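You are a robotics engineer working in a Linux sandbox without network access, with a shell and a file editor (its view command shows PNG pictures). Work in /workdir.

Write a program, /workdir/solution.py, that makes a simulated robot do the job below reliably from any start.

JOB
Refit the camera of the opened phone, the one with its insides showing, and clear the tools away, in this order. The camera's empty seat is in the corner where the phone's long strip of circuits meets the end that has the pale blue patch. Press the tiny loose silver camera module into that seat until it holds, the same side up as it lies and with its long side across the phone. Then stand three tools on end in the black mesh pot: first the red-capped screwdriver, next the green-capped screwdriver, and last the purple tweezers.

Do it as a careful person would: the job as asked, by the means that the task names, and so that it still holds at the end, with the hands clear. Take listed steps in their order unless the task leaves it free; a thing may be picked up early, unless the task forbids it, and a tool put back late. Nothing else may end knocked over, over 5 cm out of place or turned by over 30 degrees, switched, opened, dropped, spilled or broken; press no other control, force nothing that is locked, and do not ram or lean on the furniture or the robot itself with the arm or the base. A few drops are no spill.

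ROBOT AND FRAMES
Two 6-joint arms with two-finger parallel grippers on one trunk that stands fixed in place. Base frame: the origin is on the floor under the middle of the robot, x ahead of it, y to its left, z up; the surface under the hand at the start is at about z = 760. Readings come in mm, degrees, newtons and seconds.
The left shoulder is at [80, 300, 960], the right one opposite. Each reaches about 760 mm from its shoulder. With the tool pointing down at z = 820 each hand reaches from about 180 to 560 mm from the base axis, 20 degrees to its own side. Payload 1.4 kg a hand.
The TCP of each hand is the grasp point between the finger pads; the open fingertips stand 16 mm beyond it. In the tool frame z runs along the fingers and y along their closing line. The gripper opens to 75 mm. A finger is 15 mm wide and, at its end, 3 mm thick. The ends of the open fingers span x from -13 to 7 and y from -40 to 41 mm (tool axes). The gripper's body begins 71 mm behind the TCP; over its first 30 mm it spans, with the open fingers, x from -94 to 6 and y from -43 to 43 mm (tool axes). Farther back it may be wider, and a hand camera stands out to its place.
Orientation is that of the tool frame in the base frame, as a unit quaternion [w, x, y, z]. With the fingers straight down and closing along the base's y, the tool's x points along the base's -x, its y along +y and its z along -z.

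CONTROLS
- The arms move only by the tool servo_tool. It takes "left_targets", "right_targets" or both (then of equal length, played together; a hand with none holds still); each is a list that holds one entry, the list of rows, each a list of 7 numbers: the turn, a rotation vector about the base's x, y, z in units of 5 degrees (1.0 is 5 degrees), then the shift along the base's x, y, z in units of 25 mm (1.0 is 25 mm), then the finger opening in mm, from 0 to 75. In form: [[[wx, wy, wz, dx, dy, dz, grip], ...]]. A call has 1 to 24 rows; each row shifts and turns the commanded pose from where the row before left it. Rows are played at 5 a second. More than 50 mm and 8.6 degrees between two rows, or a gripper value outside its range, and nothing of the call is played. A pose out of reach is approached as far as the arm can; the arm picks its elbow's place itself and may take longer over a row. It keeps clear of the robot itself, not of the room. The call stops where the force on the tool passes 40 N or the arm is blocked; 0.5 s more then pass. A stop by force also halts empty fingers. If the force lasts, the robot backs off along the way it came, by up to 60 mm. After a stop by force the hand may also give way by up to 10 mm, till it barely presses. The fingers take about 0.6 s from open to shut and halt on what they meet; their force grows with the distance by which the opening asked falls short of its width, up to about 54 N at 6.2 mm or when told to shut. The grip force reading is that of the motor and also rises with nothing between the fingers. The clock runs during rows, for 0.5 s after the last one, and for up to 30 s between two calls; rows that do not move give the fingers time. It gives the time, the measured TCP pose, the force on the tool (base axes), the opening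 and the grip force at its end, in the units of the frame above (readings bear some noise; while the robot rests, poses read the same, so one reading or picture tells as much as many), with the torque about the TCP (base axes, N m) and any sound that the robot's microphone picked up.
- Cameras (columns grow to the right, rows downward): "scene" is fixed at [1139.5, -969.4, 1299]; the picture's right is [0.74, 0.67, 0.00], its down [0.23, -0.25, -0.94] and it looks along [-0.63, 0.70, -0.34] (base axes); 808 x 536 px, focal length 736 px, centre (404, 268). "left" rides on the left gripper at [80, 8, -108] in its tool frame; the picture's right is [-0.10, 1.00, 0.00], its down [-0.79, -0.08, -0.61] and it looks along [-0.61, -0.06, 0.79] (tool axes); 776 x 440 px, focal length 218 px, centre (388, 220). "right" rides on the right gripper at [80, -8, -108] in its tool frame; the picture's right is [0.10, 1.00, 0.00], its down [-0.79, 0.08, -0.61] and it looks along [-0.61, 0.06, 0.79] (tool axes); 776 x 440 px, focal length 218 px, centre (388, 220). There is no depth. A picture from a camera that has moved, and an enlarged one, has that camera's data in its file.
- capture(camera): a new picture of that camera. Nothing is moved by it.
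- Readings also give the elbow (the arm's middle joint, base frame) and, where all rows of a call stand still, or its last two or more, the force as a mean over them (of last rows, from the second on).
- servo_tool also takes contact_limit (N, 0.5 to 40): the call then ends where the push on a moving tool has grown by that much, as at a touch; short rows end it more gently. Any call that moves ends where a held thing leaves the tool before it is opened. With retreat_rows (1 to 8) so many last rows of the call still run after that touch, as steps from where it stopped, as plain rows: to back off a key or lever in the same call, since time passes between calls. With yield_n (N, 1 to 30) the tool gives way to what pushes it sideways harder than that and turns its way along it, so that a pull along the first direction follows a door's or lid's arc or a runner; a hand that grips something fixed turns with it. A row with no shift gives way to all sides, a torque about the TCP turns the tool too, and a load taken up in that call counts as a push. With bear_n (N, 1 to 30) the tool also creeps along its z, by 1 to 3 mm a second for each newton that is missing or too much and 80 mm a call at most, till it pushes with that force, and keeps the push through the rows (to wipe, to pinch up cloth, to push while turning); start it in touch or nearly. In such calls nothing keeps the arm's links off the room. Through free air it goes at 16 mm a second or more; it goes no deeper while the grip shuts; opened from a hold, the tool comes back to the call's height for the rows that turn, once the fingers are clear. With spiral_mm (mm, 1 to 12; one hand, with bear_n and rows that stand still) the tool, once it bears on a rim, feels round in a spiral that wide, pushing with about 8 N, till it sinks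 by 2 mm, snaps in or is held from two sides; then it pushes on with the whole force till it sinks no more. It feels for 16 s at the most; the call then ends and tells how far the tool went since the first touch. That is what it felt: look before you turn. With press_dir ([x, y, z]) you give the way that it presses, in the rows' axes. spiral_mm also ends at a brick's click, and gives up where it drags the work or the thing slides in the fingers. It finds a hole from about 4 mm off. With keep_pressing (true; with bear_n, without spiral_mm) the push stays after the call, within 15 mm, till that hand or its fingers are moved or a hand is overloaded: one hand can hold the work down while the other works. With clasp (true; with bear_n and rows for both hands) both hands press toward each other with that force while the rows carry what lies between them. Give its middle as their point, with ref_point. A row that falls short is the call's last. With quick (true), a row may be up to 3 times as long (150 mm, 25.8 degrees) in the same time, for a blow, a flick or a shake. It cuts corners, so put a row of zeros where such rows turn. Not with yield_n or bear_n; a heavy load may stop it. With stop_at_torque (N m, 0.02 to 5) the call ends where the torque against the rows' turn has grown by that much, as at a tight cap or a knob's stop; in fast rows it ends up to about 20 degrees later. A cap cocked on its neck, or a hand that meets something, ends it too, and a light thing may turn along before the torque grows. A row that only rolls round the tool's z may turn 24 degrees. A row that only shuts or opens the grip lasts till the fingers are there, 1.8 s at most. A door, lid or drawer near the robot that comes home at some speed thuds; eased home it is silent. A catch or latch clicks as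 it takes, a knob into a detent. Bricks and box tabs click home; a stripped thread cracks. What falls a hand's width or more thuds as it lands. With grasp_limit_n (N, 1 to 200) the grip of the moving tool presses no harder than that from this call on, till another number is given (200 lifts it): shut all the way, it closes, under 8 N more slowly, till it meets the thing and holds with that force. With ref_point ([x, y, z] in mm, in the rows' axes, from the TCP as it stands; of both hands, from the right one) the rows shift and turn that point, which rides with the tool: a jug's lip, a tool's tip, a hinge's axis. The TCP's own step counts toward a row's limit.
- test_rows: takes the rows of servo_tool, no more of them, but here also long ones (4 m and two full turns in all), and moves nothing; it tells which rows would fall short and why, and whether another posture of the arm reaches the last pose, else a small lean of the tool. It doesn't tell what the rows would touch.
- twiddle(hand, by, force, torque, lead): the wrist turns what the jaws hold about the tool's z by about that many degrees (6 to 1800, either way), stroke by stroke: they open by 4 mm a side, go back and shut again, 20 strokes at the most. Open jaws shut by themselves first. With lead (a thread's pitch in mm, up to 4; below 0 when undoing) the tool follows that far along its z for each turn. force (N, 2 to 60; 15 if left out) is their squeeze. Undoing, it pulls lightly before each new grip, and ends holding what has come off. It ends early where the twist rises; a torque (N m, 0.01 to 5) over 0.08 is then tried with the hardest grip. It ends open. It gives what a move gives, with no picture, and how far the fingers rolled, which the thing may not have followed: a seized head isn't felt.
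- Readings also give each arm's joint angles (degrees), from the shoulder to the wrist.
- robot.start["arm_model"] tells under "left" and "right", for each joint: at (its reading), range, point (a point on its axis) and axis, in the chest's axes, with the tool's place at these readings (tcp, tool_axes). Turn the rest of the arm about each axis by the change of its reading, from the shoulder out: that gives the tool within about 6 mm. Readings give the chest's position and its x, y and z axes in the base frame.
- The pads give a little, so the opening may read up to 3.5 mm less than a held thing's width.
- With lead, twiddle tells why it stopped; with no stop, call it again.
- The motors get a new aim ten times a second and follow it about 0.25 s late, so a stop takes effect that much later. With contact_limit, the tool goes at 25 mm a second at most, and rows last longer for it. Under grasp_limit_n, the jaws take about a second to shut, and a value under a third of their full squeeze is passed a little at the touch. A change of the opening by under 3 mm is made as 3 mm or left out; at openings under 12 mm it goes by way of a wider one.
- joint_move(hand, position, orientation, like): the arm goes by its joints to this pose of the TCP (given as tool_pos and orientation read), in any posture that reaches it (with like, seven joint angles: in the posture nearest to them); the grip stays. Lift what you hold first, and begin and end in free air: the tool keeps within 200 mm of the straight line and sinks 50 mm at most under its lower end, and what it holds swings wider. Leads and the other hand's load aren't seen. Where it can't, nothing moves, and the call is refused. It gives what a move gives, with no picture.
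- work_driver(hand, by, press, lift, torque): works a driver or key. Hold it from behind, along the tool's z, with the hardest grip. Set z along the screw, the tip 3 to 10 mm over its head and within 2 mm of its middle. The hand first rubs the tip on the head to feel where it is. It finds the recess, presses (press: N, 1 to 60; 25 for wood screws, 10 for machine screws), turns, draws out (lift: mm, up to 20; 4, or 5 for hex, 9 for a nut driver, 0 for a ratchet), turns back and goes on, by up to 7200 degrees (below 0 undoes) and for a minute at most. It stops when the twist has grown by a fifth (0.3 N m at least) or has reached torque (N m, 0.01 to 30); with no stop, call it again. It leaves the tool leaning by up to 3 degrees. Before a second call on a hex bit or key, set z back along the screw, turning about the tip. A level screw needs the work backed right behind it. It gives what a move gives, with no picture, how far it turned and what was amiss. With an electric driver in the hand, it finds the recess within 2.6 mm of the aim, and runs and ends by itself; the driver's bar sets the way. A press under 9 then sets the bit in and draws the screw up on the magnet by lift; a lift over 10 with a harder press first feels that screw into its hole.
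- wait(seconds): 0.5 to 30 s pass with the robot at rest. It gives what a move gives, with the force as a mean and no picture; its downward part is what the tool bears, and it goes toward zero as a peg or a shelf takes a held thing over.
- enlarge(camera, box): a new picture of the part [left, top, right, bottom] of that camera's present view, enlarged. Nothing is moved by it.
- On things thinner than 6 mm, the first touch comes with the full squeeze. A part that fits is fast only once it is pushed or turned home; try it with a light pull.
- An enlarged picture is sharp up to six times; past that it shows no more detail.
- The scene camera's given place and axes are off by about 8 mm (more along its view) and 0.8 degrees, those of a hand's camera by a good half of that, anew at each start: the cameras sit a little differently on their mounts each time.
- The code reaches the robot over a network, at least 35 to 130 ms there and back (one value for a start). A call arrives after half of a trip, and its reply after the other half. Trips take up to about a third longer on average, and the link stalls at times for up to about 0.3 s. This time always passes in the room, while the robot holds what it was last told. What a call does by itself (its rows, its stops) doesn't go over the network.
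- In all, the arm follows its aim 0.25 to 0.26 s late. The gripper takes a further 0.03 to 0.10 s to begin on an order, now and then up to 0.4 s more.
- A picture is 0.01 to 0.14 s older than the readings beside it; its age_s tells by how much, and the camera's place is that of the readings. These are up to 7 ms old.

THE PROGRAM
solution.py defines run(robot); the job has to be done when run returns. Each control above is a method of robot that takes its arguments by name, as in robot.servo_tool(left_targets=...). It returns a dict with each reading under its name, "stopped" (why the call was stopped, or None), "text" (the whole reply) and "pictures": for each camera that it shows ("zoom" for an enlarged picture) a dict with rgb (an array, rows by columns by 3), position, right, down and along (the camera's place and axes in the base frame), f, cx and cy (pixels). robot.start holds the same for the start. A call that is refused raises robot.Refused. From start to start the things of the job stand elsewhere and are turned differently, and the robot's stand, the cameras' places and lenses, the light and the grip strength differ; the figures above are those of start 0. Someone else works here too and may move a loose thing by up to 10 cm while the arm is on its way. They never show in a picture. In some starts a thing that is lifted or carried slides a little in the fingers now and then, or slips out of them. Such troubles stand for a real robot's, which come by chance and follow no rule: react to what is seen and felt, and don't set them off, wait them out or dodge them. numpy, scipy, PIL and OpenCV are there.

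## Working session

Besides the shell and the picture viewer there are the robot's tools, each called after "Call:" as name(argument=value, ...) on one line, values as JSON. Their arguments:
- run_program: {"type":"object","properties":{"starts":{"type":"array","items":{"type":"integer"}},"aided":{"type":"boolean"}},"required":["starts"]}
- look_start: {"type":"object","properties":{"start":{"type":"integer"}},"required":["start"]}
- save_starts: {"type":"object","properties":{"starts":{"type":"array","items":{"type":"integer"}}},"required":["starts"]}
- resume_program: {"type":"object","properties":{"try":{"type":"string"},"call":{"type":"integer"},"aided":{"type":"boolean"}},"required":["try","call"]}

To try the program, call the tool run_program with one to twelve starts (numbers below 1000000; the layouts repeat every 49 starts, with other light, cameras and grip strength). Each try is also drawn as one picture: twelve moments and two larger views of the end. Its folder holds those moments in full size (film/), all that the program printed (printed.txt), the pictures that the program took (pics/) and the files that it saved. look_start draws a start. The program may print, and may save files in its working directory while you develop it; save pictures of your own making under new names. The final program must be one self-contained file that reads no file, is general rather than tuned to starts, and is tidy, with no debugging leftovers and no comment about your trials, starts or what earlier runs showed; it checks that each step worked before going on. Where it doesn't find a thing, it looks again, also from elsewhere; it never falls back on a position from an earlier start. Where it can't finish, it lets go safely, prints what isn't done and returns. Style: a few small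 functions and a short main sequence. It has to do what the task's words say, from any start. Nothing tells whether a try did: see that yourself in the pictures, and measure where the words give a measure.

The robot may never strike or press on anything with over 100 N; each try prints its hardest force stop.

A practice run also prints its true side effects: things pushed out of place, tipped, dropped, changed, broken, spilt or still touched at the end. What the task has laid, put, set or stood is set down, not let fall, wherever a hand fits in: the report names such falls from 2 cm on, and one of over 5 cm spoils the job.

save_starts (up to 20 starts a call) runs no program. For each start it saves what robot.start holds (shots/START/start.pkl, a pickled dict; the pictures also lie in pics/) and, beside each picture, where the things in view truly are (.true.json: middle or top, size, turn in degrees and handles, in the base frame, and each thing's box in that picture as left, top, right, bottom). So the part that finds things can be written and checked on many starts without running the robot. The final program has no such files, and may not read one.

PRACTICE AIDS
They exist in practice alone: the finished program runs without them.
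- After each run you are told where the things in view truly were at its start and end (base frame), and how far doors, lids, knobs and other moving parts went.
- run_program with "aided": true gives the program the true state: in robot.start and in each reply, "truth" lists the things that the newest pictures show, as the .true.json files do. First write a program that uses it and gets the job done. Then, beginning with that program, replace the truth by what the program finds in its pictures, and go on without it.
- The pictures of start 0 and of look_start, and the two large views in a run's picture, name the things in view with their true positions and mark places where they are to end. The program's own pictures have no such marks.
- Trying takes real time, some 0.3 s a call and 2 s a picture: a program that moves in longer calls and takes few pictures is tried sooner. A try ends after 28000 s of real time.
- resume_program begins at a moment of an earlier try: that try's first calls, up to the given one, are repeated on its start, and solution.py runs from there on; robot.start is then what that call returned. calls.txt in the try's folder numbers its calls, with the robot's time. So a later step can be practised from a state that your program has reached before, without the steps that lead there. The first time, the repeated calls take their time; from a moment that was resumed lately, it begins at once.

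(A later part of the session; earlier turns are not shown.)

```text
Trying again: the hand has no room to move the pair of purple tweezers
Trying again: the hand has no room to move the pair of purple tweezers
Trying again: the hand has no room to move the pair of purple tweezers
Trying again: the hand has no room to move the pair of purple tweezers
Trying again: the hand has no room to move the pair of purple tweezers
Trying again: the hand has no room to move the pair of purple tweezers
Trying again: the hand has no room to move the pair of purple tweezers
Trying again: the hand has no room to move the pair of purple tweezers
Not done: stand the purple tweezers in the pot

start 356: the program ran to its end; ended at 419 s after 294 calls; force stops 0; side effects: none; picture: runs/058_start356/film.png
truly, at the start (base frame, mm): opened phone middle [309.0, -148.0, 763.0], turned 179.0 degrees; red-capped screwdriver middle [378.0, -267.0, 766.0], turned 87.0 degrees; pen pot middle [545.0, -193.0, 809.0], turned 8.0 degrees; green-capped screwdriver middle [382.0, -310.0, 766.0], turned 87.0 degrees; purple tweezers middle [331.0, -376.0, 764.0], turned 172.0 degrees; green swivel cap middle [443.0, -302.0, 770.0], turned to -2.9 degrees (shut 0.0, open 360.0); steel pry card middle [363.0, -310.0, 760.0], turned -138.0 degrees; red swivel cap middle [439.0, -259.0, 770.0], turned to -2.9 degrees (shut 0.0, open 360.0); steel tweezers leg middle [448.0, -329.0, 763.0], turned to -0.0 degrees (shut 0.0, open 1.0); steel tweezers middle [443.0, -325.0, 763.0], turned -154.0 degrees; purple tweezers leg middle [333.0, -379.0, 764.0], turned to -0.0 degrees (shut 0.0, open 1.0); heating plate switch middle [363.0, -418.0, 780.0], turned to -11.0 degrees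 (shut -11.0, open 11.0); opened phone side key middle [349.0, -186.0, 764.0], slid to -0.0 (shut 0.0, open 1.0); tape roll middle [516.0, -370.0, 770.0], turned -160.0 degrees; camera module middle [440.0, -170.0, 761.0], turned -82.0 degrees; bubble wrap middle [532.0, -366.0, 761.0], its own corners [[483.0, -314.0, 761.0], [477.0, -410.0, 761.0], [580.0, -418.0, 761.0], [587.0, -322.0, 761.0]], 100% lying open
truly, at the end (base frame, mm): opened phone middle [309.0, -148.0, 763.0], turned 180.0 degrees; red-capped screwdriver middle [552.0, -196.0, 813.0], turned -107.0 degrees; pen pot middle [546.0, -193.0, 809.0], turned 8.0 degrees; green-capped screwdriver middle [541.0, -199.0, 813.0], turned 37.0 degrees; purple tweezers middle [536.0, -192.0, 822.0], turned -173.0 degrees; steel pry card middle [363.0, -311.0, 760.0], turned -138.0 degrees; steel tweezers leg middle [448.0, -329.0, 763.0], turned to -0.0 degrees (shut 0.0, open 1.0); steel tweezers middle [443.0, -325.0, 763.0], turned -154.0 degrees; heating plate switch middle [363.0, -418.0, 780.0], turned to -11.0 degrees (shut -11.0, open 11.0); opened phone side key middle [349.0, -186.0, 764.0], slid to -0.0 (shut 0.0, open 1.0); camera module middle [378.0, -167.0, 763.0], turned 0.0 degrees; green swivel cap middle [570.0, -221.0, 864.0], turned to -16.3 degrees (shut 0.0, open 360.0); purple tweezers leg middle [537.0, -195.0, 825.0], turned to -0.0 degrees (shut 0.0, open 1.0); tape roll middle [516.0, -370.0, 770.0], turned -160.0 degrees; white phone middle [406.0, 79.0, 765.0], turned -85.0 degrees; yellowed phone case middle [406.0, 79.0, 765.0], turned -85.0 degrees
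truly, parts that move: green swivel cap turns from 0 (shut) to 360 (open) degrees: -2.9 at the start, -17.6 to -2.9 on the way, -16.3 at the end; red swivel cap turns from 0 (shut) to 360 (open) degrees: -2.9 at the start, -24.2 to -2.9 on the way, -24.2 at the end; steel tweezers leg turns from 0 (shut) to 1 (open) degrees: -0 at the start, -0 to -0 on the way, -0 at the end; purple tweezers leg turns from 0 (shut) to 1 (open) degrees: -0 at the start, -0 to -0 on the way, -0 at the end; heating plate switch turns from -11 (shut) to 11 (open) degrees: -11 at the start, -11 to -11 on the way, -11 at the end; opened phone side key slides from 0 (shut) to 1 (open) mm: -0 at the start, -0 to -0 on the way, -0 at the end; cracked black phone side key slides from 0 (shut) to 1 (open) mm: -0 at the start, -0 to -0 on the way, -0 at the end; white phone side key slides from 0 (shut) to 1 (open) mm: -0 at the start, -0 to -0 on the way, -0 at the end
The job is done.

start 357: the program ran to its end; ended at 895 s after 544 calls; force stops 0; side effects: rear camera tipped; picture: runs/058_start357/film.png
truly, at the start (base frame, mm): opened phone middle [379.0, -145.0, 763.0], turned 84.0 degrees; red-capped screwdriver middle [478.0, -267.0, 766.0], turned 87.0 degrees; pen pot middle [627.0, -181.0, 809.0], turned 10.0 degrees; green-capped screwdriver middle [482.0, -310.0, 766.0], turned 87.0 degrees; purple tweezers middle [603.0, -313.0, 766.0], turned 39.0 degrees; steel pry card middle [463.0, -310.0, 760.0], turned -138.0 degrees; heating plate switch middle [463.0, -418.0, 780.0], turned to -11.0 degrees (shut -11.0, open 11.0); opened phone side key middle [337.0, -181.0, 764.0], slid to -0.0 (shut 0.0, open 1.0); green swivel cap middle [543.0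, -302.0, 770.0], turned to -2.9 degrees (shut 0.0, open 360.0); red swivel cap middle [539.0, -259.0, 770.0], turned to -2.9 degrees (shut 0.0, open 360.0); steel tweezers leg middle [548.0, -329.0, 763.0], turned to -0.0 degrees (shut 0.0, open 1.0); steel tweezers middle [543.0, -325.0, 763.0], turned -154.0 degrees; camera module middle [540.0, -170.0, 761.0], turned -82.0 degrees; purple tweezers leg middle [599.0, -313.0, 766.0], turned to -0.0 degrees (shut 0.0, open 1.0); tape roll middle [616.0, -370.0, 770.0], turned -160.0 degrees; heating plate dial middle [464.0, -541.0, 788.0], turned to 0.0 degrees (shut 0.0, open 240.0)
truly, at the end (base frame, mm): opened phone middle [379.0, -146.0, 763.0], turned 84.0 degrees; red-capped screwdriver middle [478.0, -267.0, 766.0], turned 87.0 degrees; pen pot middle [627.0, -181.0, 809.0], turned 10.0 degrees; green-capped screwdriver middle [482.0, -310.0, 766.0], turned 87.0 degrees; purple tweezers middle [603.0, -313.0, 766.0], turned 39.0 degrees; steel pry card middle [463.0, -310.0, 760.0], turned -138.0 degrees; camera module middle [395.0, -199.0, 764.0], turned 84.0 degrees; heating plate switch middle [463.0, -418.0, 780.0], turned to -11.0 degrees (shut -11.0, open 11.0); red swivel cap middle [539.0, -259.0, 770.0], turned to -2.9 degrees (shut 0.0, open 360.0); green swivel cap middle [543.0, -302.0, 770.0], turned to -2.9 degrees (shut 0.0, open 360.0); steel tweezers leg middle [548.0, -329.0, 763.0], turned to -0.0 degrees (shut 0.0, open 1.0); steel tweezers middle [543.0, -325.0, 763.0], turned -154.0 degrees; white phone middle [506.0, 79.0, 765.0], turned -85.0 degrees; yellowed phone case middle [506.0, 79.0, 765.0], turned -85.0 degrees; purple tweezers leg middle [599.0, -313.0, 766.0], turned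 to -0.0 degrees (shut 0.0, open 1.0); tape roll middle [616.0, -370.0, 770.0], turned -160.0 degrees
truly, parts that move: heating plate switch turns from -11 (shut) to 11 (open) degrees: -11 at the start, -11 to -11 on the way, -11 at the end; opened phone side key slides from 0 (shut) to 1 (open) mm: -0 at the start, -0 to -0 on the way, -0 at the end; green swivel cap turns from 0 (shut) to 360 (open) degrees: -2.9 at the start, -2.9 to -2.9 on the way, -2.9 at the end; red swivel cap turns from 0 (shut) to 360 (open) degrees: -2.9 at the start, -2.9 to -2.9 on the way, -2.9 at the end; steel tweezers leg turns from 0 (shut) to 1 (open) degrees: -0 at the start, -0 to -0 on the way, -0 at the end; purple tweezers leg turns from 0 (shut) to 1 (open) degrees: -0 at the start, -0 to -0 on the way, -0 at the end; heating plate dial turns from 0 (shut) to 240 (open) degrees: 0 at the start, 0 to 0 on the way, 0 at the end; cracked black phone side key slides from 0 (shut) to 1 (open) mm: -0 at the start, -0 to -0 on the way, -0 at the end
Trying again: stopped in row 24 (right hand): the held thing left the tool
Trying again: the camera module is not to be seen
Trying again: the camera module is not to be seen
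Trying again: the camera module is not to be seen
Trying again: the camera module is not to be seen
Trying again: the camera module is not to be seen
Trying again: the camera module is not to be seen
Trying again: the camera module is not to be seen
Trying again: a pose is out of reach
Trying again: the camera module is not to be seen
Trying again: the camera module is not to be seen
Trying again: the camera module is not to be seen
Trying again: the fingers missed the camera module
Trying again: the camera module is not to be seen
Not done: refit the camera; stand the red-capped screwdriver in the pot; stand the green-capped screwdriver in the pot; stand the purple tweezers in the pot

start 358: the program ran to its end; ended at 496 s after 362 calls; force stops 0; side effects: none; picture: runs/058_start358/film.png
truly, at the start (base frame, mm): opened phone middle [373.0, -187.0, 763.0], turned -179.0 degrees; red-capped screwdriver middle [428.0, -267.0, 766.0], turned 87.0 degrees; pen pot middle [598.0, -196.0, 809.0], turned -165.0 degrees; green-capped screwdriver middle [432.0, -310.0, 766.0], turned 87.0 degrees; purple tweezers middle [553.0, -313.0, 766.0], turned 39.0 degrees; steel pry card middle [413.0, -310.0, 760.0], turned -138.0 degrees; green swivel cap middle [493.0, -302.0, 770.0], turned to -2.9 degrees (shut 0.0, open 360.0); red swivel cap middle [489.0, -259.0, 770.0], turned to -2.9 degrees (shut 0.0, open 360.0); heating plate switch middle [413.0, -418.0, 780.0], turned to -11.0 degrees (shut -11.0, open 11.0); steel tweezers leg middle [498.0, -329.0, 763.0], turned to -0.0 degrees (shut 0.0, open 1.0); steel tweezers middle [493.0, -325.0, 763.0], turned -154.0 degrees; purple tweezers leg middle [549.0, -313.0, 766.0], turned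 to -0.0 degrees (shut 0.0, open 1.0); camera module middle [490.0, -170.0, 761.0], turned -82.0 degrees; tape roll middle [566.0, -370.0, 770.0], turned -160.0 degrees; bubble wrap middle [582.0, -366.0, 761.0], its own corners [[533.0, -314.0, 761.0], [527.0, -410.0, 761.0], [631.0, -418.0, 761.0], [637.0, -322.0, 761.0]], 100% lying open; screen heating plate middle [511.0, -494.0, 771.0], turned -93.0 degrees
truly, at the end (base frame, mm): opened phone middle [373.0, -187.0, 763.0], turned -179.0 degrees; red-capped screwdriver middle [613.0, -181.0, 820.0], turned 113.0 degrees; pen pot middle [598.0, -195.0, 809.0], turned -165.0 degrees; green-capped screwdriver middle [601.0, -194.0, 813.0], turned 150.0 degrees; purple tweezers middle [595.0, -190.0, 818.0], turned -160.0 degrees; steel pry card middle [413.0, -311.0, 760.0], turned -138.0 degrees; opened phone side key middle [414.0, -224.0, 764.0], slid to -0.0 (shut 0.0, open 1.0); heating plate switch middle [413.0, -418.0, 780.0], turned to -11.0 degrees (shut -11.0, open 11.0); camera module middle [442.0, -204.0, 763.0], turned 1.0 degrees; steel tweezers leg middle [498.0, -329.0, 763.0], turned to -0.0 degrees (shut 0.0, open 1.0); steel tweezers middle [493.0, -325.0, 763.0], turned -154.0 degrees; white phone middle [456.0, 79.0, 765.0], turned -85.0 degrees; yellowed phone case middle [456.0, 79.0, 765.0], turned -85.0 degrees; tape roll middle [566.0, -370.0, 770.0], turned -160.0 degrees; green swivel cap middle [625.0, -219.0, 864.0], turned to -23.8 degrees (shut 0.0, open 360.0); purple tweezers leg middle [596.0, -192.0, 821.0], turned to -0.0 degrees (shut 0.0, open 1.0)
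truly, parts that move: green swivel cap turns from 0 (shut) to 360 (open) degrees: -2.9 at the start, -26.7 to -2.7 on the way, -23.8 at the end; red swivel cap turns from 0 (shut) to 360 (open) degrees: -2.9 at the start, -15.7 to -2.9 on the way, -15.7 at the end; heating plate switch turns from -11 (shut) to 11 (open) degrees: -11 at the start, -11 to -11 on the way, -11 at the end; steel tweezers leg turns from 0 (shut) to 1 (open) degrees: -0 at the start, -0 to -0 on the way, -0 at the end; purple tweezers leg turns from 0 (shut) to 1 (open) degrees: -0 at the start, -0 to 1.1 on the way, -0 at the end; heating plate dial turns from 0 (shut) to 240 (open) degrees: 0 at the start, 0 to 0 on the way, 0 at the end; opened phone side key slides from 0 (shut) to 1 (open) mm: -0 at the start, -0 to -0 on the way, -0 at the end; cracked black phone side key slides from 0 (shut) to 1 (open) mm: -0 at the start, -0 to -0 on the way, -0 at the end
The job is done.

start 359: the program ran to its end; ended at 490 s after 346 calls; force stops 0; side effects: none; picture: runs/058_start359/film.png
truly, at the start (base frame, mm): opened phone middle [338.0, -156.0, 763.0], turned -80.0 degrees; red-capped screwdriver middle [378.0, -267.0, 766.0], turned 87.0 degrees; pen pot middle [522.0, -117.0, 809.0], turned -71.0 degrees; green-capped screwdriver middle [382.0, -310.0, 766.0], turned 87.0 degrees; purple tweezers middle [503.0, -313.0, 766.0], turned 39.0 degrees; green swivel cap middle [443.0, -302.0, 770.0], turned to -2.9 degrees (shut 0.0, open 360.0); red swivel cap middle [439.0, -259.0, 770.0], turned to -2.9 degrees (shut 0.0, open 360.0); steel pry card middle [363.0, -310.0, 760.0], turned -138.0 degrees; steel tweezers leg middle [448.0, -329.0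, 763.0], turned to -0.0 degrees (shut 0.0, open 1.0); steel tweezers middle [443.0, -325.0, 763.0], turned -154.0 degrees; purple tweezers leg middle [499.0, -313.0, 766.0], turned to -0.0 degrees (shut 0.0, open 1.0); heating plate switch middle [363.0, -418.0, 780.0], turned to -11.0 degrees (shut -11.0, open 11.0); tape roll middle [516.0, -370.0, 770.0], turned -160.0 degrees; camera module middle [440.0, -170.0, 761.0], turned -82.0 degrees; bubble wrap middle [532.0, -366.0, 761.0], its own corners [[483.0, -314.0, 761.0], [477.0, -410.0, 761.0], [581.0, -418.0, 761.0], [587.0, -322.0, 761.0]], 100% lying open; screen heating plate middle [461.0, -494.0, 771.0], turned -93.0 degrees
truly, at the end (base frame, mm): opened phone middle [338.0, -156.0, 763.0], turned -80.0 degrees; red-capped screwdriver middle [539.0, -113.0, 813.0], turned -53.0 degrees; pen pot middle [528.0, -112.0, 809.0], turned -71.0 degrees; green-capped screwdriver middle [527.0, -114.0, 813.0], turned -25.0 degrees; purple tweezers middle [520.0, -111.0, 820.0], turned -134.0 degrees; steel pry card middle [363.0, -312.0, 760.0], turned -137.0 degrees; steel tweezers leg middle [448.0, -329.0, 763.0], turned to -0.0 degrees (shut 0.0, open 1.0); steel tweezers middle [443.0, -325.0, 763.0], turned -154.0 degrees; heating plate switch middle [363.0, -418.0, 780.0], turned to -11.0 degrees (shut -11.0, open 11.0); tape roll middle [520.0, -372.0, 770.0], turned -162.0 degrees; white phone middle [406.0, 79.0, 765.0], turned -85.0 degrees; bubble wrap middle [532.0, -366.0, 761.0], its own corners [[483.0, -315.0, 761.0], [477.0, -410.0, 761.0], [581.0, -418.0, 761.0], [587.0, -322.0, 761.0]], 100% lying open; yellowed phone case middle [406.0, 79.0, 765.0], turned -85.0 degrees; green swivel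 cap middle [560.0, -127.0, 864.0], turned to 4.2 degrees (shut 0.0, open 360.0); lid middle [530.0, 73.0, 852.0], turned 14.0 degrees; purple tweezers leg middle [522.0, -112.0, 823.0], turned to -0.0 degrees (shut 0.0, open 1.0)
truly, parts that move: green swivel cap turns from 0 (shut) to 360 (open) degrees: -2.9 at the start, -2.9 to 27 on the way, 4.2 at the end; red swivel cap turns from 0 (shut) to 360 (open) degrees: -2.9 at the start, -45.6 to -2.9 on the way, -22 at the end; steel tweezers leg turns from 0 (shut) to 1 (open) degrees: -0 at the start, -0 to -0 on the way, -0 at the end; purple tweezers leg turns from 0 (shut) to 1 (open) degrees: -0 at the start, -0 to 1.1 on the way, -0 at the end; heating plate switch turns from -11 (shut) to 11 (open) degrees: -11 at the start, -11 to -11 on the way, -11 at the end; heating plate dial turns from 0 (shut) to 240 (open) degrees: 0 at the start, 0 to 0 on the way, 0 at the end; opened phone side key slides from 0 (shut) to 1 (open) mm: -0 at the start, -0 to -0 on the way, -0 at the end; cracked black phone side key slides from 0 (shut) to 1 (open) mm: -0 at the start, -0 to -0 on the way, -0 at the end
The job is done.

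start 360: the program ran to its end; ended at 515 s after 358 calls; force stops 0; side effects: none; picture: runs/058_start360/film.png
truly, at the start (base frame, mm): opened phone middle [414.0, -192.0, 763.0], turned -83.0 degrees; red-capped screwdriver middle [428.0, -317.0, 766.0], turned 87.0 degrees; pen pot middle [579.0, -197.0, 809.0], turned 47.0 degrees; green-capped screwdriver middle [432.0, -360.0, 766.0], turned 87.0 degrees; purple tweezers middle [553.0, -363.0, 766.0], turned 39.0 degrees; steel pry card middle [413.0, -360.0, 760.0], turned -138.0 degrees; red swivel cap middle [489.0, -309.0, 770.0], turned to -2.9 degrees (shut 0.0, open 360.0); green swivel cap middle [493.0, -352.0, 770.0], turned to -2.9 degrees (shut 0.0, open 360.0); camera module middle [490.0, -220.0, 761.0], turned -82.0 degrees; steel tweezers leg middle [498.0, -379.0, 763.0], turned to -0.0 degrees (shut 0.0, open 1.0); steel tweezers middle [493.0, -375.0, 763.0], turned -154.0 degrees; heating plate switch middle [413.0, -468.0, 780.0], turned to -11.0 degrees (shut -11.0, open 11.0); purple tweezers leg middle [549.0, -363.0, 766.0], turned to -0.0 degrees (shut 0.0, open 1.0); tape roll middle [566.0, -420.0, 770.0], turned -160.0 degrees; bubble wrap middle [582.0, -416.0, 761.0], its own corners [[533.0, -364.0, 761.0], [527.0, -460.0, 761.0], [631.0, -468.0, 761.0], [637.0, -372.0, 761.0]], 100% lying open; cracked black phone middle [455.0, -54.0, 764.0], turned -88.0 degrees
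truly, at the end (base frame, mm): opened phone middle [414.0, -192.0, 763.0], turned -83.0 degrees; red-capped screwdriver middle [586.0, -199.0, 813.0], turned 78.0 degrees; pen pot middle [579.0, -197.0, 809.0], turned 47.0 degrees; green-capped screwdriver middle [578.0, -206.0, 814.0], turned 131.0 degrees; purple tweezers middle [574.0, -191.0, 820.0], turned -159.0 degrees; steel pry card middle [413.0, -360.0, 760.0], turned -138.0 degrees; steel tweezers leg middle [498.0, -379.0, 763.0], turned to -0.0 degrees (shut 0.0, open 1.0); steel tweezers middle [493.0, -375.0, 763.0], turned -154.0 degrees; heating plate switch middle [413.0, -468.0, 780.0], turned to -11.0 degrees (shut -11.0, open 11.0); purple tweezers leg middle [574.0, -194.0, 823.0], turned to -0.0 degrees (shut 0.0, open 1.0); green swivel cap middle [608.0, -221.0, 866.0], turned to -31.8 degrees (shut 0.0, open 360.0); camera module middle [425.0, -122.0, 763.0], turned -84.0 degrees; red swivel cap middle [603.0, -169.0, 864.0], turned to 12.0 degrees (shut 0.0, open 360.0); tape roll middle [566.0, -420.0, 770.0], turned -160.0 degrees; white phone middle [456.0, 29.0, 765.0], turned -85.0 degrees; yellowed phone case middle [456.0, 29.0, 765.0], turned -85.0 degrees
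truly, parts that move: red swivel cap turns from 0 (shut) to 360 (open) degrees: -2.9 at the start, -2.9 to 12 on the way, 12 at the end; green swivel cap turns from 0 (shut) to 360 (open) degrees: -2.9 at the start, -31.8 to -2.9 on the way, -31.8 at the end; steel tweezers leg turns from 0 (shut) to 1 (open) degrees: -0 at the start, -0 to -0 on the way, -0 at the end; heating plate switch turns from -11 (shut) to 11 (open) degrees: -11 at the start, -11 to -11 on the way, -11 at the end; purple tweezers leg turns from 0 (shut) to 1 (open) degrees: -0 at the start, -0 to 1.1 on the way, -0 at the end; heating plate dial turns from 0 (shut) to 240 (open) degrees: 0 at the start, 0 to 0 on the way, 0 at the end; white phone side key slides from 0 (shut) to 1 (open) mm: -0 at the start, -0 to -0 on the way, -0 at the end; cracked black phone side key slides from 0 (shut) to 1 (open) mm: -0 at the start, -0 to -0 on the way, -0 at the end
The job is done.

start 361: the program ran to its end; ended at 509 s after 343 calls; force stops 0; side effects: none; picture: runs/058_start361/film.png
truly, at the start (base frame, mm): opened phone middle [375.0, -170.0, 763.0], turned 14.0 degrees; red-capped screwdriver middle [428.0, -267.0, 766.0], turned 87.0 degrees; pen pot middle [581.0, -160.0, 809.0], turned -111.0 degrees; green-capped screwdriver middle [432.0, -310.0, 766.0], turned 87.0 degrees; purple tweezers middle [553.0, -313.0, 766.0], turned 39.0 degrees; steel pry card middle [413.0, -310.0, 760.0], turned -138.0 degrees; green swivel cap middle [493.0, -302.0, 770.0], turned to -2.9 degrees (shut 0.0, open 360.0); red swivel cap middle [489.0, -259.0, 770.0], turned to -2.9 degrees (shut 0.0, open 360.0); heating plate switch middle [413.0, -418.0, 780.0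], turned to -11.0 degrees (shut -11.0, open 11.0); steel tweezers leg middle [498.0, -329.0, 763.0], turned to -0.0 degrees (shut 0.0, open 1.0); steel tweezers middle [493.0, -325.0, 763.0], turned -154.0 degrees; purple tweezers leg middle [549.0, -313.0, 766.0], turned to -0.0 degrees (shut 0.0, open 1.0); camera module middle [490.0, -170.0, 761.0], turned -82.0 degrees; tape roll middle [566.0, -370.0, 770.0], turned -160.0 degrees; bubble wrap middle [582.0, -366.0, 761.0], its own corners [[533.0, -314.0, 761.0], [527.0, -410.0, 761.0], [631.0, -418.0, 761.0], [637.0, -322.0, 761.0]], 100% lying open; screen heating plate middle [511.0, -494.0, 771.0], turned -93.0 degrees
truly, at the end (base frame, mm): opened phone middle [375.0, -170.0, 763.0], turned 14.0 degrees; red-capped screwdriver middle [588.0, -163.0, 813.0], turned 157.0 degrees; pen pot middle [582.0, -160.0, 809.0], turned -111.0 degrees; green-capped screwdriver middle [578.0, -166.0, 813.0], turned 165.0 degrees; purple tweezers middle [573.0, -158.0, 822.0], turned -167.0 degrees; steel pry card middle [413.0, -311.0, 760.0], turned -138.0 degrees; heating plate switch middle [413.0, -418.0, 780.0], turned to -11.0 degrees (shut -11.0, open 11.0); steel tweezers leg middle [498.0, -329.0, 763.0], turned to -0.0 degrees (shut 0.0, open 1.0); steel tweezers middle [493.0, -325.0, 763.0], turned -154.0 degrees; camera module middle [304.0, -169.0, 763.0], turned -164.0 degrees; white phone middle [456.0, 79.0, 765.0], turned -85.0 degrees; yellowed phone case middle [456.0, 79.0, 765.0], turned -85.0 degrees; green swivel cap middle [606.0, -186.0, 864.0], turned to -15.6 degrees (shut 0.0, open 360.0); purple tweezers leg middle [574.0, -160.0, 824.0], turned to -0.0 degrees (shut 0.0, open 1.0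); tape roll middle [566.0, -370.0, 770.0], turned -160.0 degrees; bubble wrap middle [582.0, -366.0, 761.0], its own corners [[533.0, -314.0, 761.0], [527.0, -410.0, 761.0], [630.0, -418.0, 761.0], [637.0, -322.0, 761.0]], 100% lying open
truly, parts that move: green swivel cap turns from 0 (shut) to 360 (open) degrees: -2.9 at the start, -16.7 to -0.8 on the way, -15.6 at the end; red swivel cap turns from 0 (shut) to 360 (open) degrees: -2.9 at the start, -14 to -1.4 on the way, -5.6 at the end; heating plate switch turns from -11 (shut) to 11 (open) degrees: -11 at the start, -11 to -11 on the way, -11 at the end; steel tweezers leg turns from 0 (shut) to 1 (open) degrees: -0 at the start, -0 to -0 on the way, -0 at the end; purple tweezers leg turns from 0 (shut) to 1 (open) degrees: -0 at the start, -0 to 1.1 on the way, -0 at the end; heating plate dial turns from 0 (shut) to 240 (open) degrees: 0 at the start, 0 to 0 on the way, 0 at the end; white phone side key slides from 0 (shut) to 1 (open) mm: -0 at the start, -0 to -0 on the way, -0 at the end; cracked black phone side key slides from 0 (shut) to 1 (open) mm: -0 at the start, -0 to -0 on the way, -0 at the end
The job is done.
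```

```bash
cd /workdir && ls && wc -l src/*.py solution.py && ls runs | tail -15
```

```text
__pycache__
ba.py
build.sh
cam.txt
crop.py
devlib.py
ed.py
final.sh
fit.py
kin.py
lg.sh
lib.py
mk.sh
mos.py
pics
runs
sab.txt
scn.py
sheet.py
shots
show.py
slips.py
solution.py
src
start0
stats.py
t_back.py
t_cal.py
t_cal2.py
t_cal3.py
t_carry.py
t_clut.py
t_clut2.py
t_corner.py
t_crop.py
t_cross.py
t_depth.py
t_edge.py
t_false.py
t_find.py
t_find2.py
t_gate.py
t_inpot.py
t_left.py
t_lev.py
t_lev2.py
t_mask.py
t_mod.py
t_mos.py
t_ph.py
t_ph2.py
t_phone.py
t_plan.py
t_posts.py
t_pot.py
t_relief.py
t_scene.py
t_scene2.py
t_seat2.py
t_seatlog.py
t_shape.py
t_sur.py
t_tilt.py
t_tip.py
t_tip2.py
t_vox.py
t_vox2.py
t_vox3.py
tmp
tools_truth.py
   123 src/a_geometry.py
   219 src/b_arm.py
    88 src/c_calibrate.py
   140 src/d_find.py
    40 src/dev.py
   312 src/e_bench.py
   318 src/f_job.py
  1165 solution.py
  2405 total
055_start346
056_start331
057_start331
058_start331
058_start342
058_start346
058_start353
058_start354
058_start355
058_start356
058_start357
058_start358
058_start359
058_start360
058_start361
```

```bash
cd /workdir && cat src/e_bench.py
```

```text
# ---------------------------------------------------------------- the bench and the room on it

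POT_FLOOR, POT_RIM, WALL, CLUTTER = 767.0, 858.0, 35.0, 22.0
POT_WALL = np.array([[*turn("z", angle)[:2, 0] * 39, z]
                     for angle in range(0, 360, 8) for z in np.linspace(POT_FLOOR, POT_RIM, 12)])
OVERVIEW = [(350, -370, 935, -10, 0), (350, -160, 935, 20, 0), (430, -260, 935, 0, 10),
            (530, -370, 945, -10, 25), (530, -170, 945, 15, 25)]
# What the log of red, green and blue must exceed the mat's by, in each of two mixes, to count as a tool's colour.
COLOURS = {RED: [(1.7, -1.7, 0), (1.4, 0, -1.4)], GREEN: [(-9, 9, 0), (0, 2.5, -2.5)],
           TWEEZERS: [(3.5, -3.5, 0), (0, -4.5, 4.5)]}


@cache
def hand_faces(opening):
    return [ConvexHull(part).equations for part in hand_parts(opening)]


def gap(tool, opening, points):
    """The least distance between the hand and the points."""
    near = apply(np.linalg.inv(tool), points)
    return min((near @ faces[:, :3].T + faces[:, 3]).max(1).min() for faces in hand_faces(opening))


def clutter_in(views):
    """A map of the bench in 2 mm cells: 0 where the mat is bare, else 1."""
    seen = mosaic(views, bench_grid(2.0, 2.0))
    cues = [cue(seen, 2) for cue in (lightness, redness, warmth)]
    light, red, warm = (cue - np.nanmedian(cue[40:-40, 50:-50]) for cue in cues)
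    edges = cv2.morphologyEx(np.nan_to_num(light), cv2.MORPH_GRADIENT, np.ones((3, 3))) > 0.25
    return cv2.medianBlur(np.uint8(~((np.hypot(red, warm) < 0.11) & (light < 0.55)) | edges), 5)


def tools_in(views, pot):
    """The tools whose colour all views show at one spot about the pot's rim, each with that spot."""
    spots = np.array([level_grid([*pot[:2, 3], z], 54, 2.0) for z in range(848, 892, 2)])
    seen = np.log(np.array([[view.sample(layer) for layer in spots] for view in views]) + 12.0)
    seen -= np.nanmedian(np.log(mosaic(views, bench_grid(2.0, 8.0)) + 12.0), axis=(0, 1))
    shown, found = np.isfinite(seen[..., 0]).sum(0), {}
    for thing, mixes in COLOURS.items():
        coloured = maximum_filter((seen @ np.transpose(mixes)).min(-1) > 1, (1, 3, 3, 3)).sum(0)
        there = spots[(coloured >= 2) & (coloured > 0.7 * shown)]
        log("   in pot", thing.name, len(there), there.mean(0) if len(there) else "")  #D
        if len(there) > 50:
            found[thing] = np.median(there, axis=0)
    return found


class Bench:
    """What the latest pictures tell of the bench, and ways of the hand over it."""

    def __init__(self, arm):
        self.arm, self.views, self.heights, self.pot, self.standing = arm, [], None, None, {}
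        self.pot_foot, self.level, self.hold, self.taken_at = None, POT_RIM + 15, None, None
        self.chance, self.potted = np.random.default_rng(0), None

    def look_over(self):
        """Take new pictures of the whole bench, each time from slightly different places."""
        self.views, scene = [], None
        for x, y, z, yaw, pitch in OVERVIEW[::self.chance.choice([1, -1])]:
            dx, dy, spin = self.chance.uniform(-20, 20, 3)
            self.travel(self.raised(pose([x + dx, y + dy, z], pointing(yaw + spin, pitch))))
            self.views.append(self.arm.look())
            scene = scene or SceneView(self.arm)
        dump(self.views, "over")  #D
        self.heights, self.pot = np.float32(CLUTTER * clutter_in(self.views)), self.find(POT)
        self.standing, self.pot_foot = tools_in(self.views, self.pot), self.foot_of_pot(scene, 8.0)
        log("foot seen", np.isfinite(self.pot_foot).mean())  #D

    def find(self, thing):
        place, score = locate(self.views, thing)
        log("find", thing.name, fmt(place), score)  #D
        if score < thing.least:
            raise Failed(f"the {thing.name} is not to be seen")
        return place

    def foot_of_pot(self, scene, margin):
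        """The warmth of colour that the fixed camera shows where the pot was found."""
        dump([scene], "scene")  #D
        return cv2.GaussianBlur(warmth(scene.sample(level_grid(self.pot[:3, 3], 66, 2.0), margin), 2), (9, 9), 2)

    def pot_moved(self):
        """Whether the blue mat now shows where the pot stood."""
        bared = (self.pot_foot - self.foot_of_pot(SceneView(self.arm), 0.0) > 0.1).sum()
        log("pot bared", bared)  #D
        return bared > 350

    def check_pot(self):
        if self.pot_moved():
            raise Failed("the pot has been moved")

    def mark(self, thing, place):
        """Put the relief of a thing that was found on the map of heights."""
        x, y, _ = np.moveaxis(apply(np.linalg.inv(place), bench_grid(2.0, 2.0)), -1, 0)
        unmarked = self.heights % CLUTTER == 0
        for x0, x1, y0, y1, height in thing.relief:
            self.heights[unmarked & (x0 < x) & (x < x1) & (y0 < y) & (y < y1)] = height

    def height_at(self, points, within=0):
        """How high things may stand over the mat at these points, or within that distance of them."""
        heights = cv2.dilate(self.heights, cv2.getStructuringElement(cv2.MORPH_ELLIPSE, (within + 1, within + 1)))
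        cells = np.round((points[..., :2] - bench_grid(2.0, 2.0)[0, 0, :2]) / 2).astype(int)
        cells = cells.clip(0, np.array(heights.shape) - 1)
        return heights[cells[..., 0], cells[..., 1]]

    def room_beside(self, tool, opening):
        """How far the hand stays from the pot and the wall."""
        to_wall = WALL - apply(tool, np.vstack(hand_parts(opening)))[:, 1].max()
        return min(to_wall, gap(tool, opening, POT_WALL + [*self.pot[:2, 3], 0]))

    def room(self, tool, opening):
        """How far the hand stays from the pot, the wall and the low things on the bench; negative out of reach."""
        if not self.arm.reaches(tool, 8.0):
            return -99.0
        over_bench = apply(tool, np.vstack(hand_parts(opening)[2:]))[:, 2].min() - TABLE
        return min(self.room_beside(tool, opening), over_bench - 16)

    def load(self):
        """Points of the held thing's underside, in the tool frame."""
        underside = level_grid(-self.hold.thing.height * UP, np.subtract(self.hold.thing.half, 4), 8.0)
        return apply(np.linalg.inv(self.hold.tool), underside.reshape(-1, 3))

    def raised(self, tool, level=None):
        """The pose lifted until the hand and its load are over that level, and drawn in as far as the arm needs."""
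        points = np.vstack(hand_parts(0) + ([self.load()] if self.arm.holding() else []))
        tool = shifted(tool, UP * max(0.0, (level or self.level) - apply(tool, points)[:, 2].min()))
        outward = turn("z", bearing_of(tool))[:, 0]
        drawn_in = (shifted(tool, by * outward) for by in sorted(range(-120, 120, 5), key=abs))
        return next((drawn for drawn in drawn_in if self.arm.reaches(drawn)), tool)

    def cruising(self, tool):
        """The pose raised for travel; further with a long tool, whose tip dips while it is turned upright."""
        if not self.arm.holding() or self.hold.thing.small:
            return self.raised(tool)
        return self.raised(tool, self.level + 20 + 20 * abs((tool @ np.linalg.inv(self.hold.tool))[2, 0]))

    def travel(self, goal):
        """Up, across and down, high over all things."""
        for stop in (self.cruising(self.arm.tool()), self.cruising(goal), goal):
            self.arm.settle(stop, 7.0, 3)

    def routes(self, start, goal):
        """Curved ways between two poses; first those that are short and lead most over bare mat."""
        share = np.linspace(0, 1, 25)[:, None]
        bends = self.chance.normal(0, 1, (2, 1500, 1, 3)) * np.linspace(0, 110, 1500)[:, None, None] * [1, 1, 0]
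        bends = 3 * share * (1 - share) * bends
        curves = (1 - share) * (start[:3, 3] + bends[0]) + share * (goal[:3, 3] + bends[1])
        lengths = np.linalg.norm(np.diff(curves, axis=1), axis=2)
        costs = (lengths * (1 + 3 * np.sqrt(self.height_at(curves[:, 1:], 10)))).sum(1)
        spin = spin_between(start, goal)
        for curve in curves[np.argsort(costs)[np.unique(np.geomspace(1, 700, 30).astype(int)) - 1]]:
            for turned in np.clip([1.3 * share, 3 * share, 3 * share - 2], 0, 1)[..., 0]:
                yield [pose(spot, turn("z", (part - 1) * spin) @ goal[:3, :3]) for spot, part in zip(curve, turned)]

    def lifts_for(self, route):
        """How far each pose of the route must rise for the hand and its load to clear all things; may be infinite."""
        load = self.load()
        swept = np.array([apply(tool, load) for tool in route])
        if np.linalg.norm(swept[..., :2] - self.pot[:2, 3], axis=-1).min() < 44:
            return np.full(len(route), np.inf)
        lifts = (TABLE + self.height_at(swept, 10) + 3 - swept[..., 2]).max(1).clip(0)
        for index, tool in enumerate(route):
            lifts[index] = next((lift for lift in np.arange(lifts[index], 60, 12)
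                                 if self.room(shifted(tool, lift * UP), round(self.arm.opening)) > 5), np.inf)
            if np.isinf(lifts[index]):
                break
        return maximum_filter(lifts, 5)

    def carry(self, goal):
        """Bring the load over the goal low, so that it can't fall far, but with room for a long tool's end to droop."""
        level = TABLE + (15 if self.hold.thing.small else 65)
        up, over = (self.raised(tool, level) for tool in (self.arm.tool(), goal))
        least, best = np.inf, None
        for rank, route in enumerate(self.routes(up, over)):
            if rank < least and rank + (lifts := self.lifts_for(route)).sum() / 2 < least:
                least, best = rank + lifts.sum() / 2, [shifted(tool, lift * UP) for tool, lift in zip(route, lifts)]
        if best is None:
            log("carry high")  #D
            return self.travel(self.raised(goal))
        log("carry", least, fmt(goal), "lifts", np.array([b[2, 3] - up[2, 3] for b in best[::2]]).round())  #D
        self.arm.settle(best[0], 1.5, 4)
        self.arm.move(*best[2::2])


# ---------------------------------------------------------------- planning

# A way to take a thing from above: the pose of the tool in the thing's frame, with the fingertips on the bench.
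Grip = namedtuple("Grip", "thing tool along pitch width opening cost")
# From a grip to where the camera sees that spot in front of the fingertips: from above, and from close beside it.
STAND_OFF, BESIDE = pose([-4, 0, -30]), pose([-12, 0, -4])


def grips_of(thing, flat=True):
    """All ways to take the thing; a module that doesn't lie flat on the mat is also taken off its middle."""
    if thing.small:
        holds = [(along, spin, 16 if spin % 180 else 10)
                 for along in ((0,) if flat else (0, -6, 6)) for spin in (0, 90, 180, 270)]
    else:
        holds = [(along, spin, 15 if thing is TWEEZERS else 9.5) for along in (-30, -5, 22) for spin in (0, 180)]
    pitches = (-20, -10) * thing.small + (0, 10, 20, 30, 36, 42)
    grips = []
    for (along, spin, width), pitch in product(holds, pitches):
        tips = turn("z", spin % 180) @ [along, 0, (1.0 if pitch else 0.0) - thing.height]
        tool = pose(tips, pointing(spin, pitch)) @ pose([-min(6, pitch / 5), 0, -16])
        cost = abs(pitch) / 4 + (0 if flat else abs(along) / 2 + (16 - width))
        grips.append(Grip(thing, tool, along, pitch, width, round(width + (12 if flat else 8)), cost))
    return grips


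# The module is tipped onto its long edge by taking it with the hand pitched forward and letting go pitched backward.
TIPPING = next(grip for grip in grips_of(BACK) if grip.pitch == 42 and grip.width == 16)
TIPPED = pose([0, -1, 5], pointing(90, -35)) @ pose([-6, 0, -16])


def hand_cost(bench, place, grip, way_in=STAND_OFF):
    """How awkward it is to hold the thing at that place; infinite where the hand can't be."""
    tool = place @ grip.tool
    room = bench.room(tool, grip.opening)
    if room < 6 or bench.room(tool @ way_in, grip.opening) < 7:
        return np.inf
    to_tools = min([gap(tool, grip.opening, [top]) for top in bench.standing.values()], default=99.0)
    stretch, toward_wall = (40 - joints_of(tool)[2]) / 1.5, (tool[1, 3] - 100 * tool[1, 0] + 20) / 10
    return np.clip([20 - room, 20 - to_tools, stretch, toward_wall], 0, None).sum()


def grip_cost(bench, place, grip):
    """The cost of taking the thing there, which grows where the fingers may land on something beside it."""
    fingers = [(x, side * (grip.opening / 2 + y), 16) for x in range(-12, 8, 3) for y in (0, 3, 6) for side in (-1, 1)]
    ledges = bench.height_at(apply(place @ grip.tool, fingers)) - (place[2, 3] - TABLE - grip.thing.height)
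    return hand_cost(bench, place, grip) + grip.cost + 40 * np.clip(ledges / 2 - 0.5, 0, 1).mean()


def cheapest(bench, choices):
    """The choice of (cost, ...) that costs least, with a little chance in it so that a second try differs."""
    possible = [choice for choice in choices if np.isfinite(choice[0])]
    return min(possible, key=lambda choice: choice[0] + bench.chance.uniform(0, 2), default=None)


def bare_spots(bench, thing, place):
    """(cost, pose) in which the thing could lie clear of all else: first those near it and far from the mat's edge."""
    around = level_grid([0, 0, 0], (thing.half[0] + 25, 45), 5.0).reshape(-1, 3)
    under = (np.abs(around[:, :2]) < (thing.half[0] + 8, 18)).all(1)
    edge = bench_grid(2.0, 2.0)[np.argmax((bench.heights[:, 70:-70] > 0).mean(1) < 0.6), 0, 0]
    spots = [pose([x, y, TABLE + thing.height], turn("z", yaw) @ place[:3, :3])
             for x, y, yaw in product(range(280, 621, 15), range(-420, -79, 15), range(0, 360, 20))]
    costs = [np.linalg.norm(spot[:3] - place[:3], axis=0) @ [1, 0, 0, 0.05] + max(0.0, edge + 110 - spot[0, 3]) / 5
             for spot in spots]
    for index in np.argsort(costs):
        heights = bench.height_at(apply(spots[index], around))
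        if heights[under].max() <= 1:
            yield costs[index] + 40 * heights.clip(0, 1).mean(), spots[index]


def turning_cost(grip, place, goal):
    """The cost of the hand's turn on a low carry, during which its body sweeps far over the bench."""
    return (spin_between(place @ grip.tool, goal @ grip.tool) / 45) ** 2 if grip.thing.small else 0.0


def regrip_cost(bench, onward, spot):
    """The cost of going on from the spot with the best of the onward (grip, goal)."""
    return min(hand_cost(bench, spot, grip) + grip.cost + turning_cost(grip, spot, goal) for grip, goal in onward)


def tipping_cost(bench, spot):
    """The cost of tipping the module over at the spot, which brings the hand's body down close to the bench."""
    under_body = bench.height_at(apply(spot, level_grid([0, 72, 0], (48, 72), 4.0)))
    if under_body.max() > 7 or not bench.arm.reaches(spot @ TIPPED, 8.0) or bench.room_beside(spot @ TIPPED, 28) < 15:
        return np.inf
    return hand_cost(bench, spot, TIPPING) + 5 * under_body.mean()


def first_grips(bench, thing, place, flat):
    """(cost, grip) of the best ways to take the thing where it lies."""
    first = [(cost + bench.chance.uniform(0, 2 if flat else 8), grip) for grip in grips_of(thing, flat)
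             if np.isfinite(cost := grip_cost(bench, place, grip))]
    return sorted(first, key=lambda choice: choice[0])[:30]


def plan_laying(bench, thing, place, first, cost_after):
    """One of the first (cost, grip), and a bare spot near the place for which cost_after(spot) is low."""
    choices = []
    for far, spot in bare_spots(bench, thing, place):
        if np.isfinite(later := far + cost_after(spot)):
            choice = cheapest(bench, [(cost + hand_cost(bench, spot, grip) + later, grip, spot)
                                      for cost, grip in first])
            choices += [choice] if choice else []
        if len(choices) == 60:
            break
    if not choices:
        raise Failed(f"the hand has no room to move the {thing.name}")
    return cheapest(bench, choices)[1:]


def endings(bench, thing, place, goals):
    """(cost, grip, goal) for each grip in which the hand fits at one of the goals (cost, pose), the best first."""
    way_in, most_pitch = (BESIDE, 10) if thing.small else (STAND_OFF, 20)
    ends = [cheapest(bench, [(cost + hand_cost(bench, goal, grip, way_in) + turning_cost(grip, place, goal), grip, goal)
                             for cost, goal in goals]) for grip in grips_of(thing) if grip.pitch <= most_pitch]
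    if not any(ends):
        raise Failed(f"the hand can't bring the {thing.name} to its place")
    return sorted(filter(None, ends), key=lambda end: end[0] + end[1].cost)


def plan(bench, thing, place, goals, flat):
    """A grip, one of the goals and True; or, where the grip has to change on the way, a grip, a spot and False."""
    ends = endings(bench, thing, place, goals)
    # A hand that is pitched backward runs out of reach in a wide turn.
    direct = cheapest(bench, [(cost + grip_cost(bench, place, grip), grip, goal) for cost, grip, goal in ends
                              if grip.pitch >= 0 or turning_cost(grip, place, goal) < 7])
    if direct and flat:
        return *direct[1:], True
    onward = partial(regrip_cost, bench, [end[1:] for end in ends[:4]])
    return *plan_laying(bench, thing, place, first_grips(bench, thing, place, flat), onward), False
```

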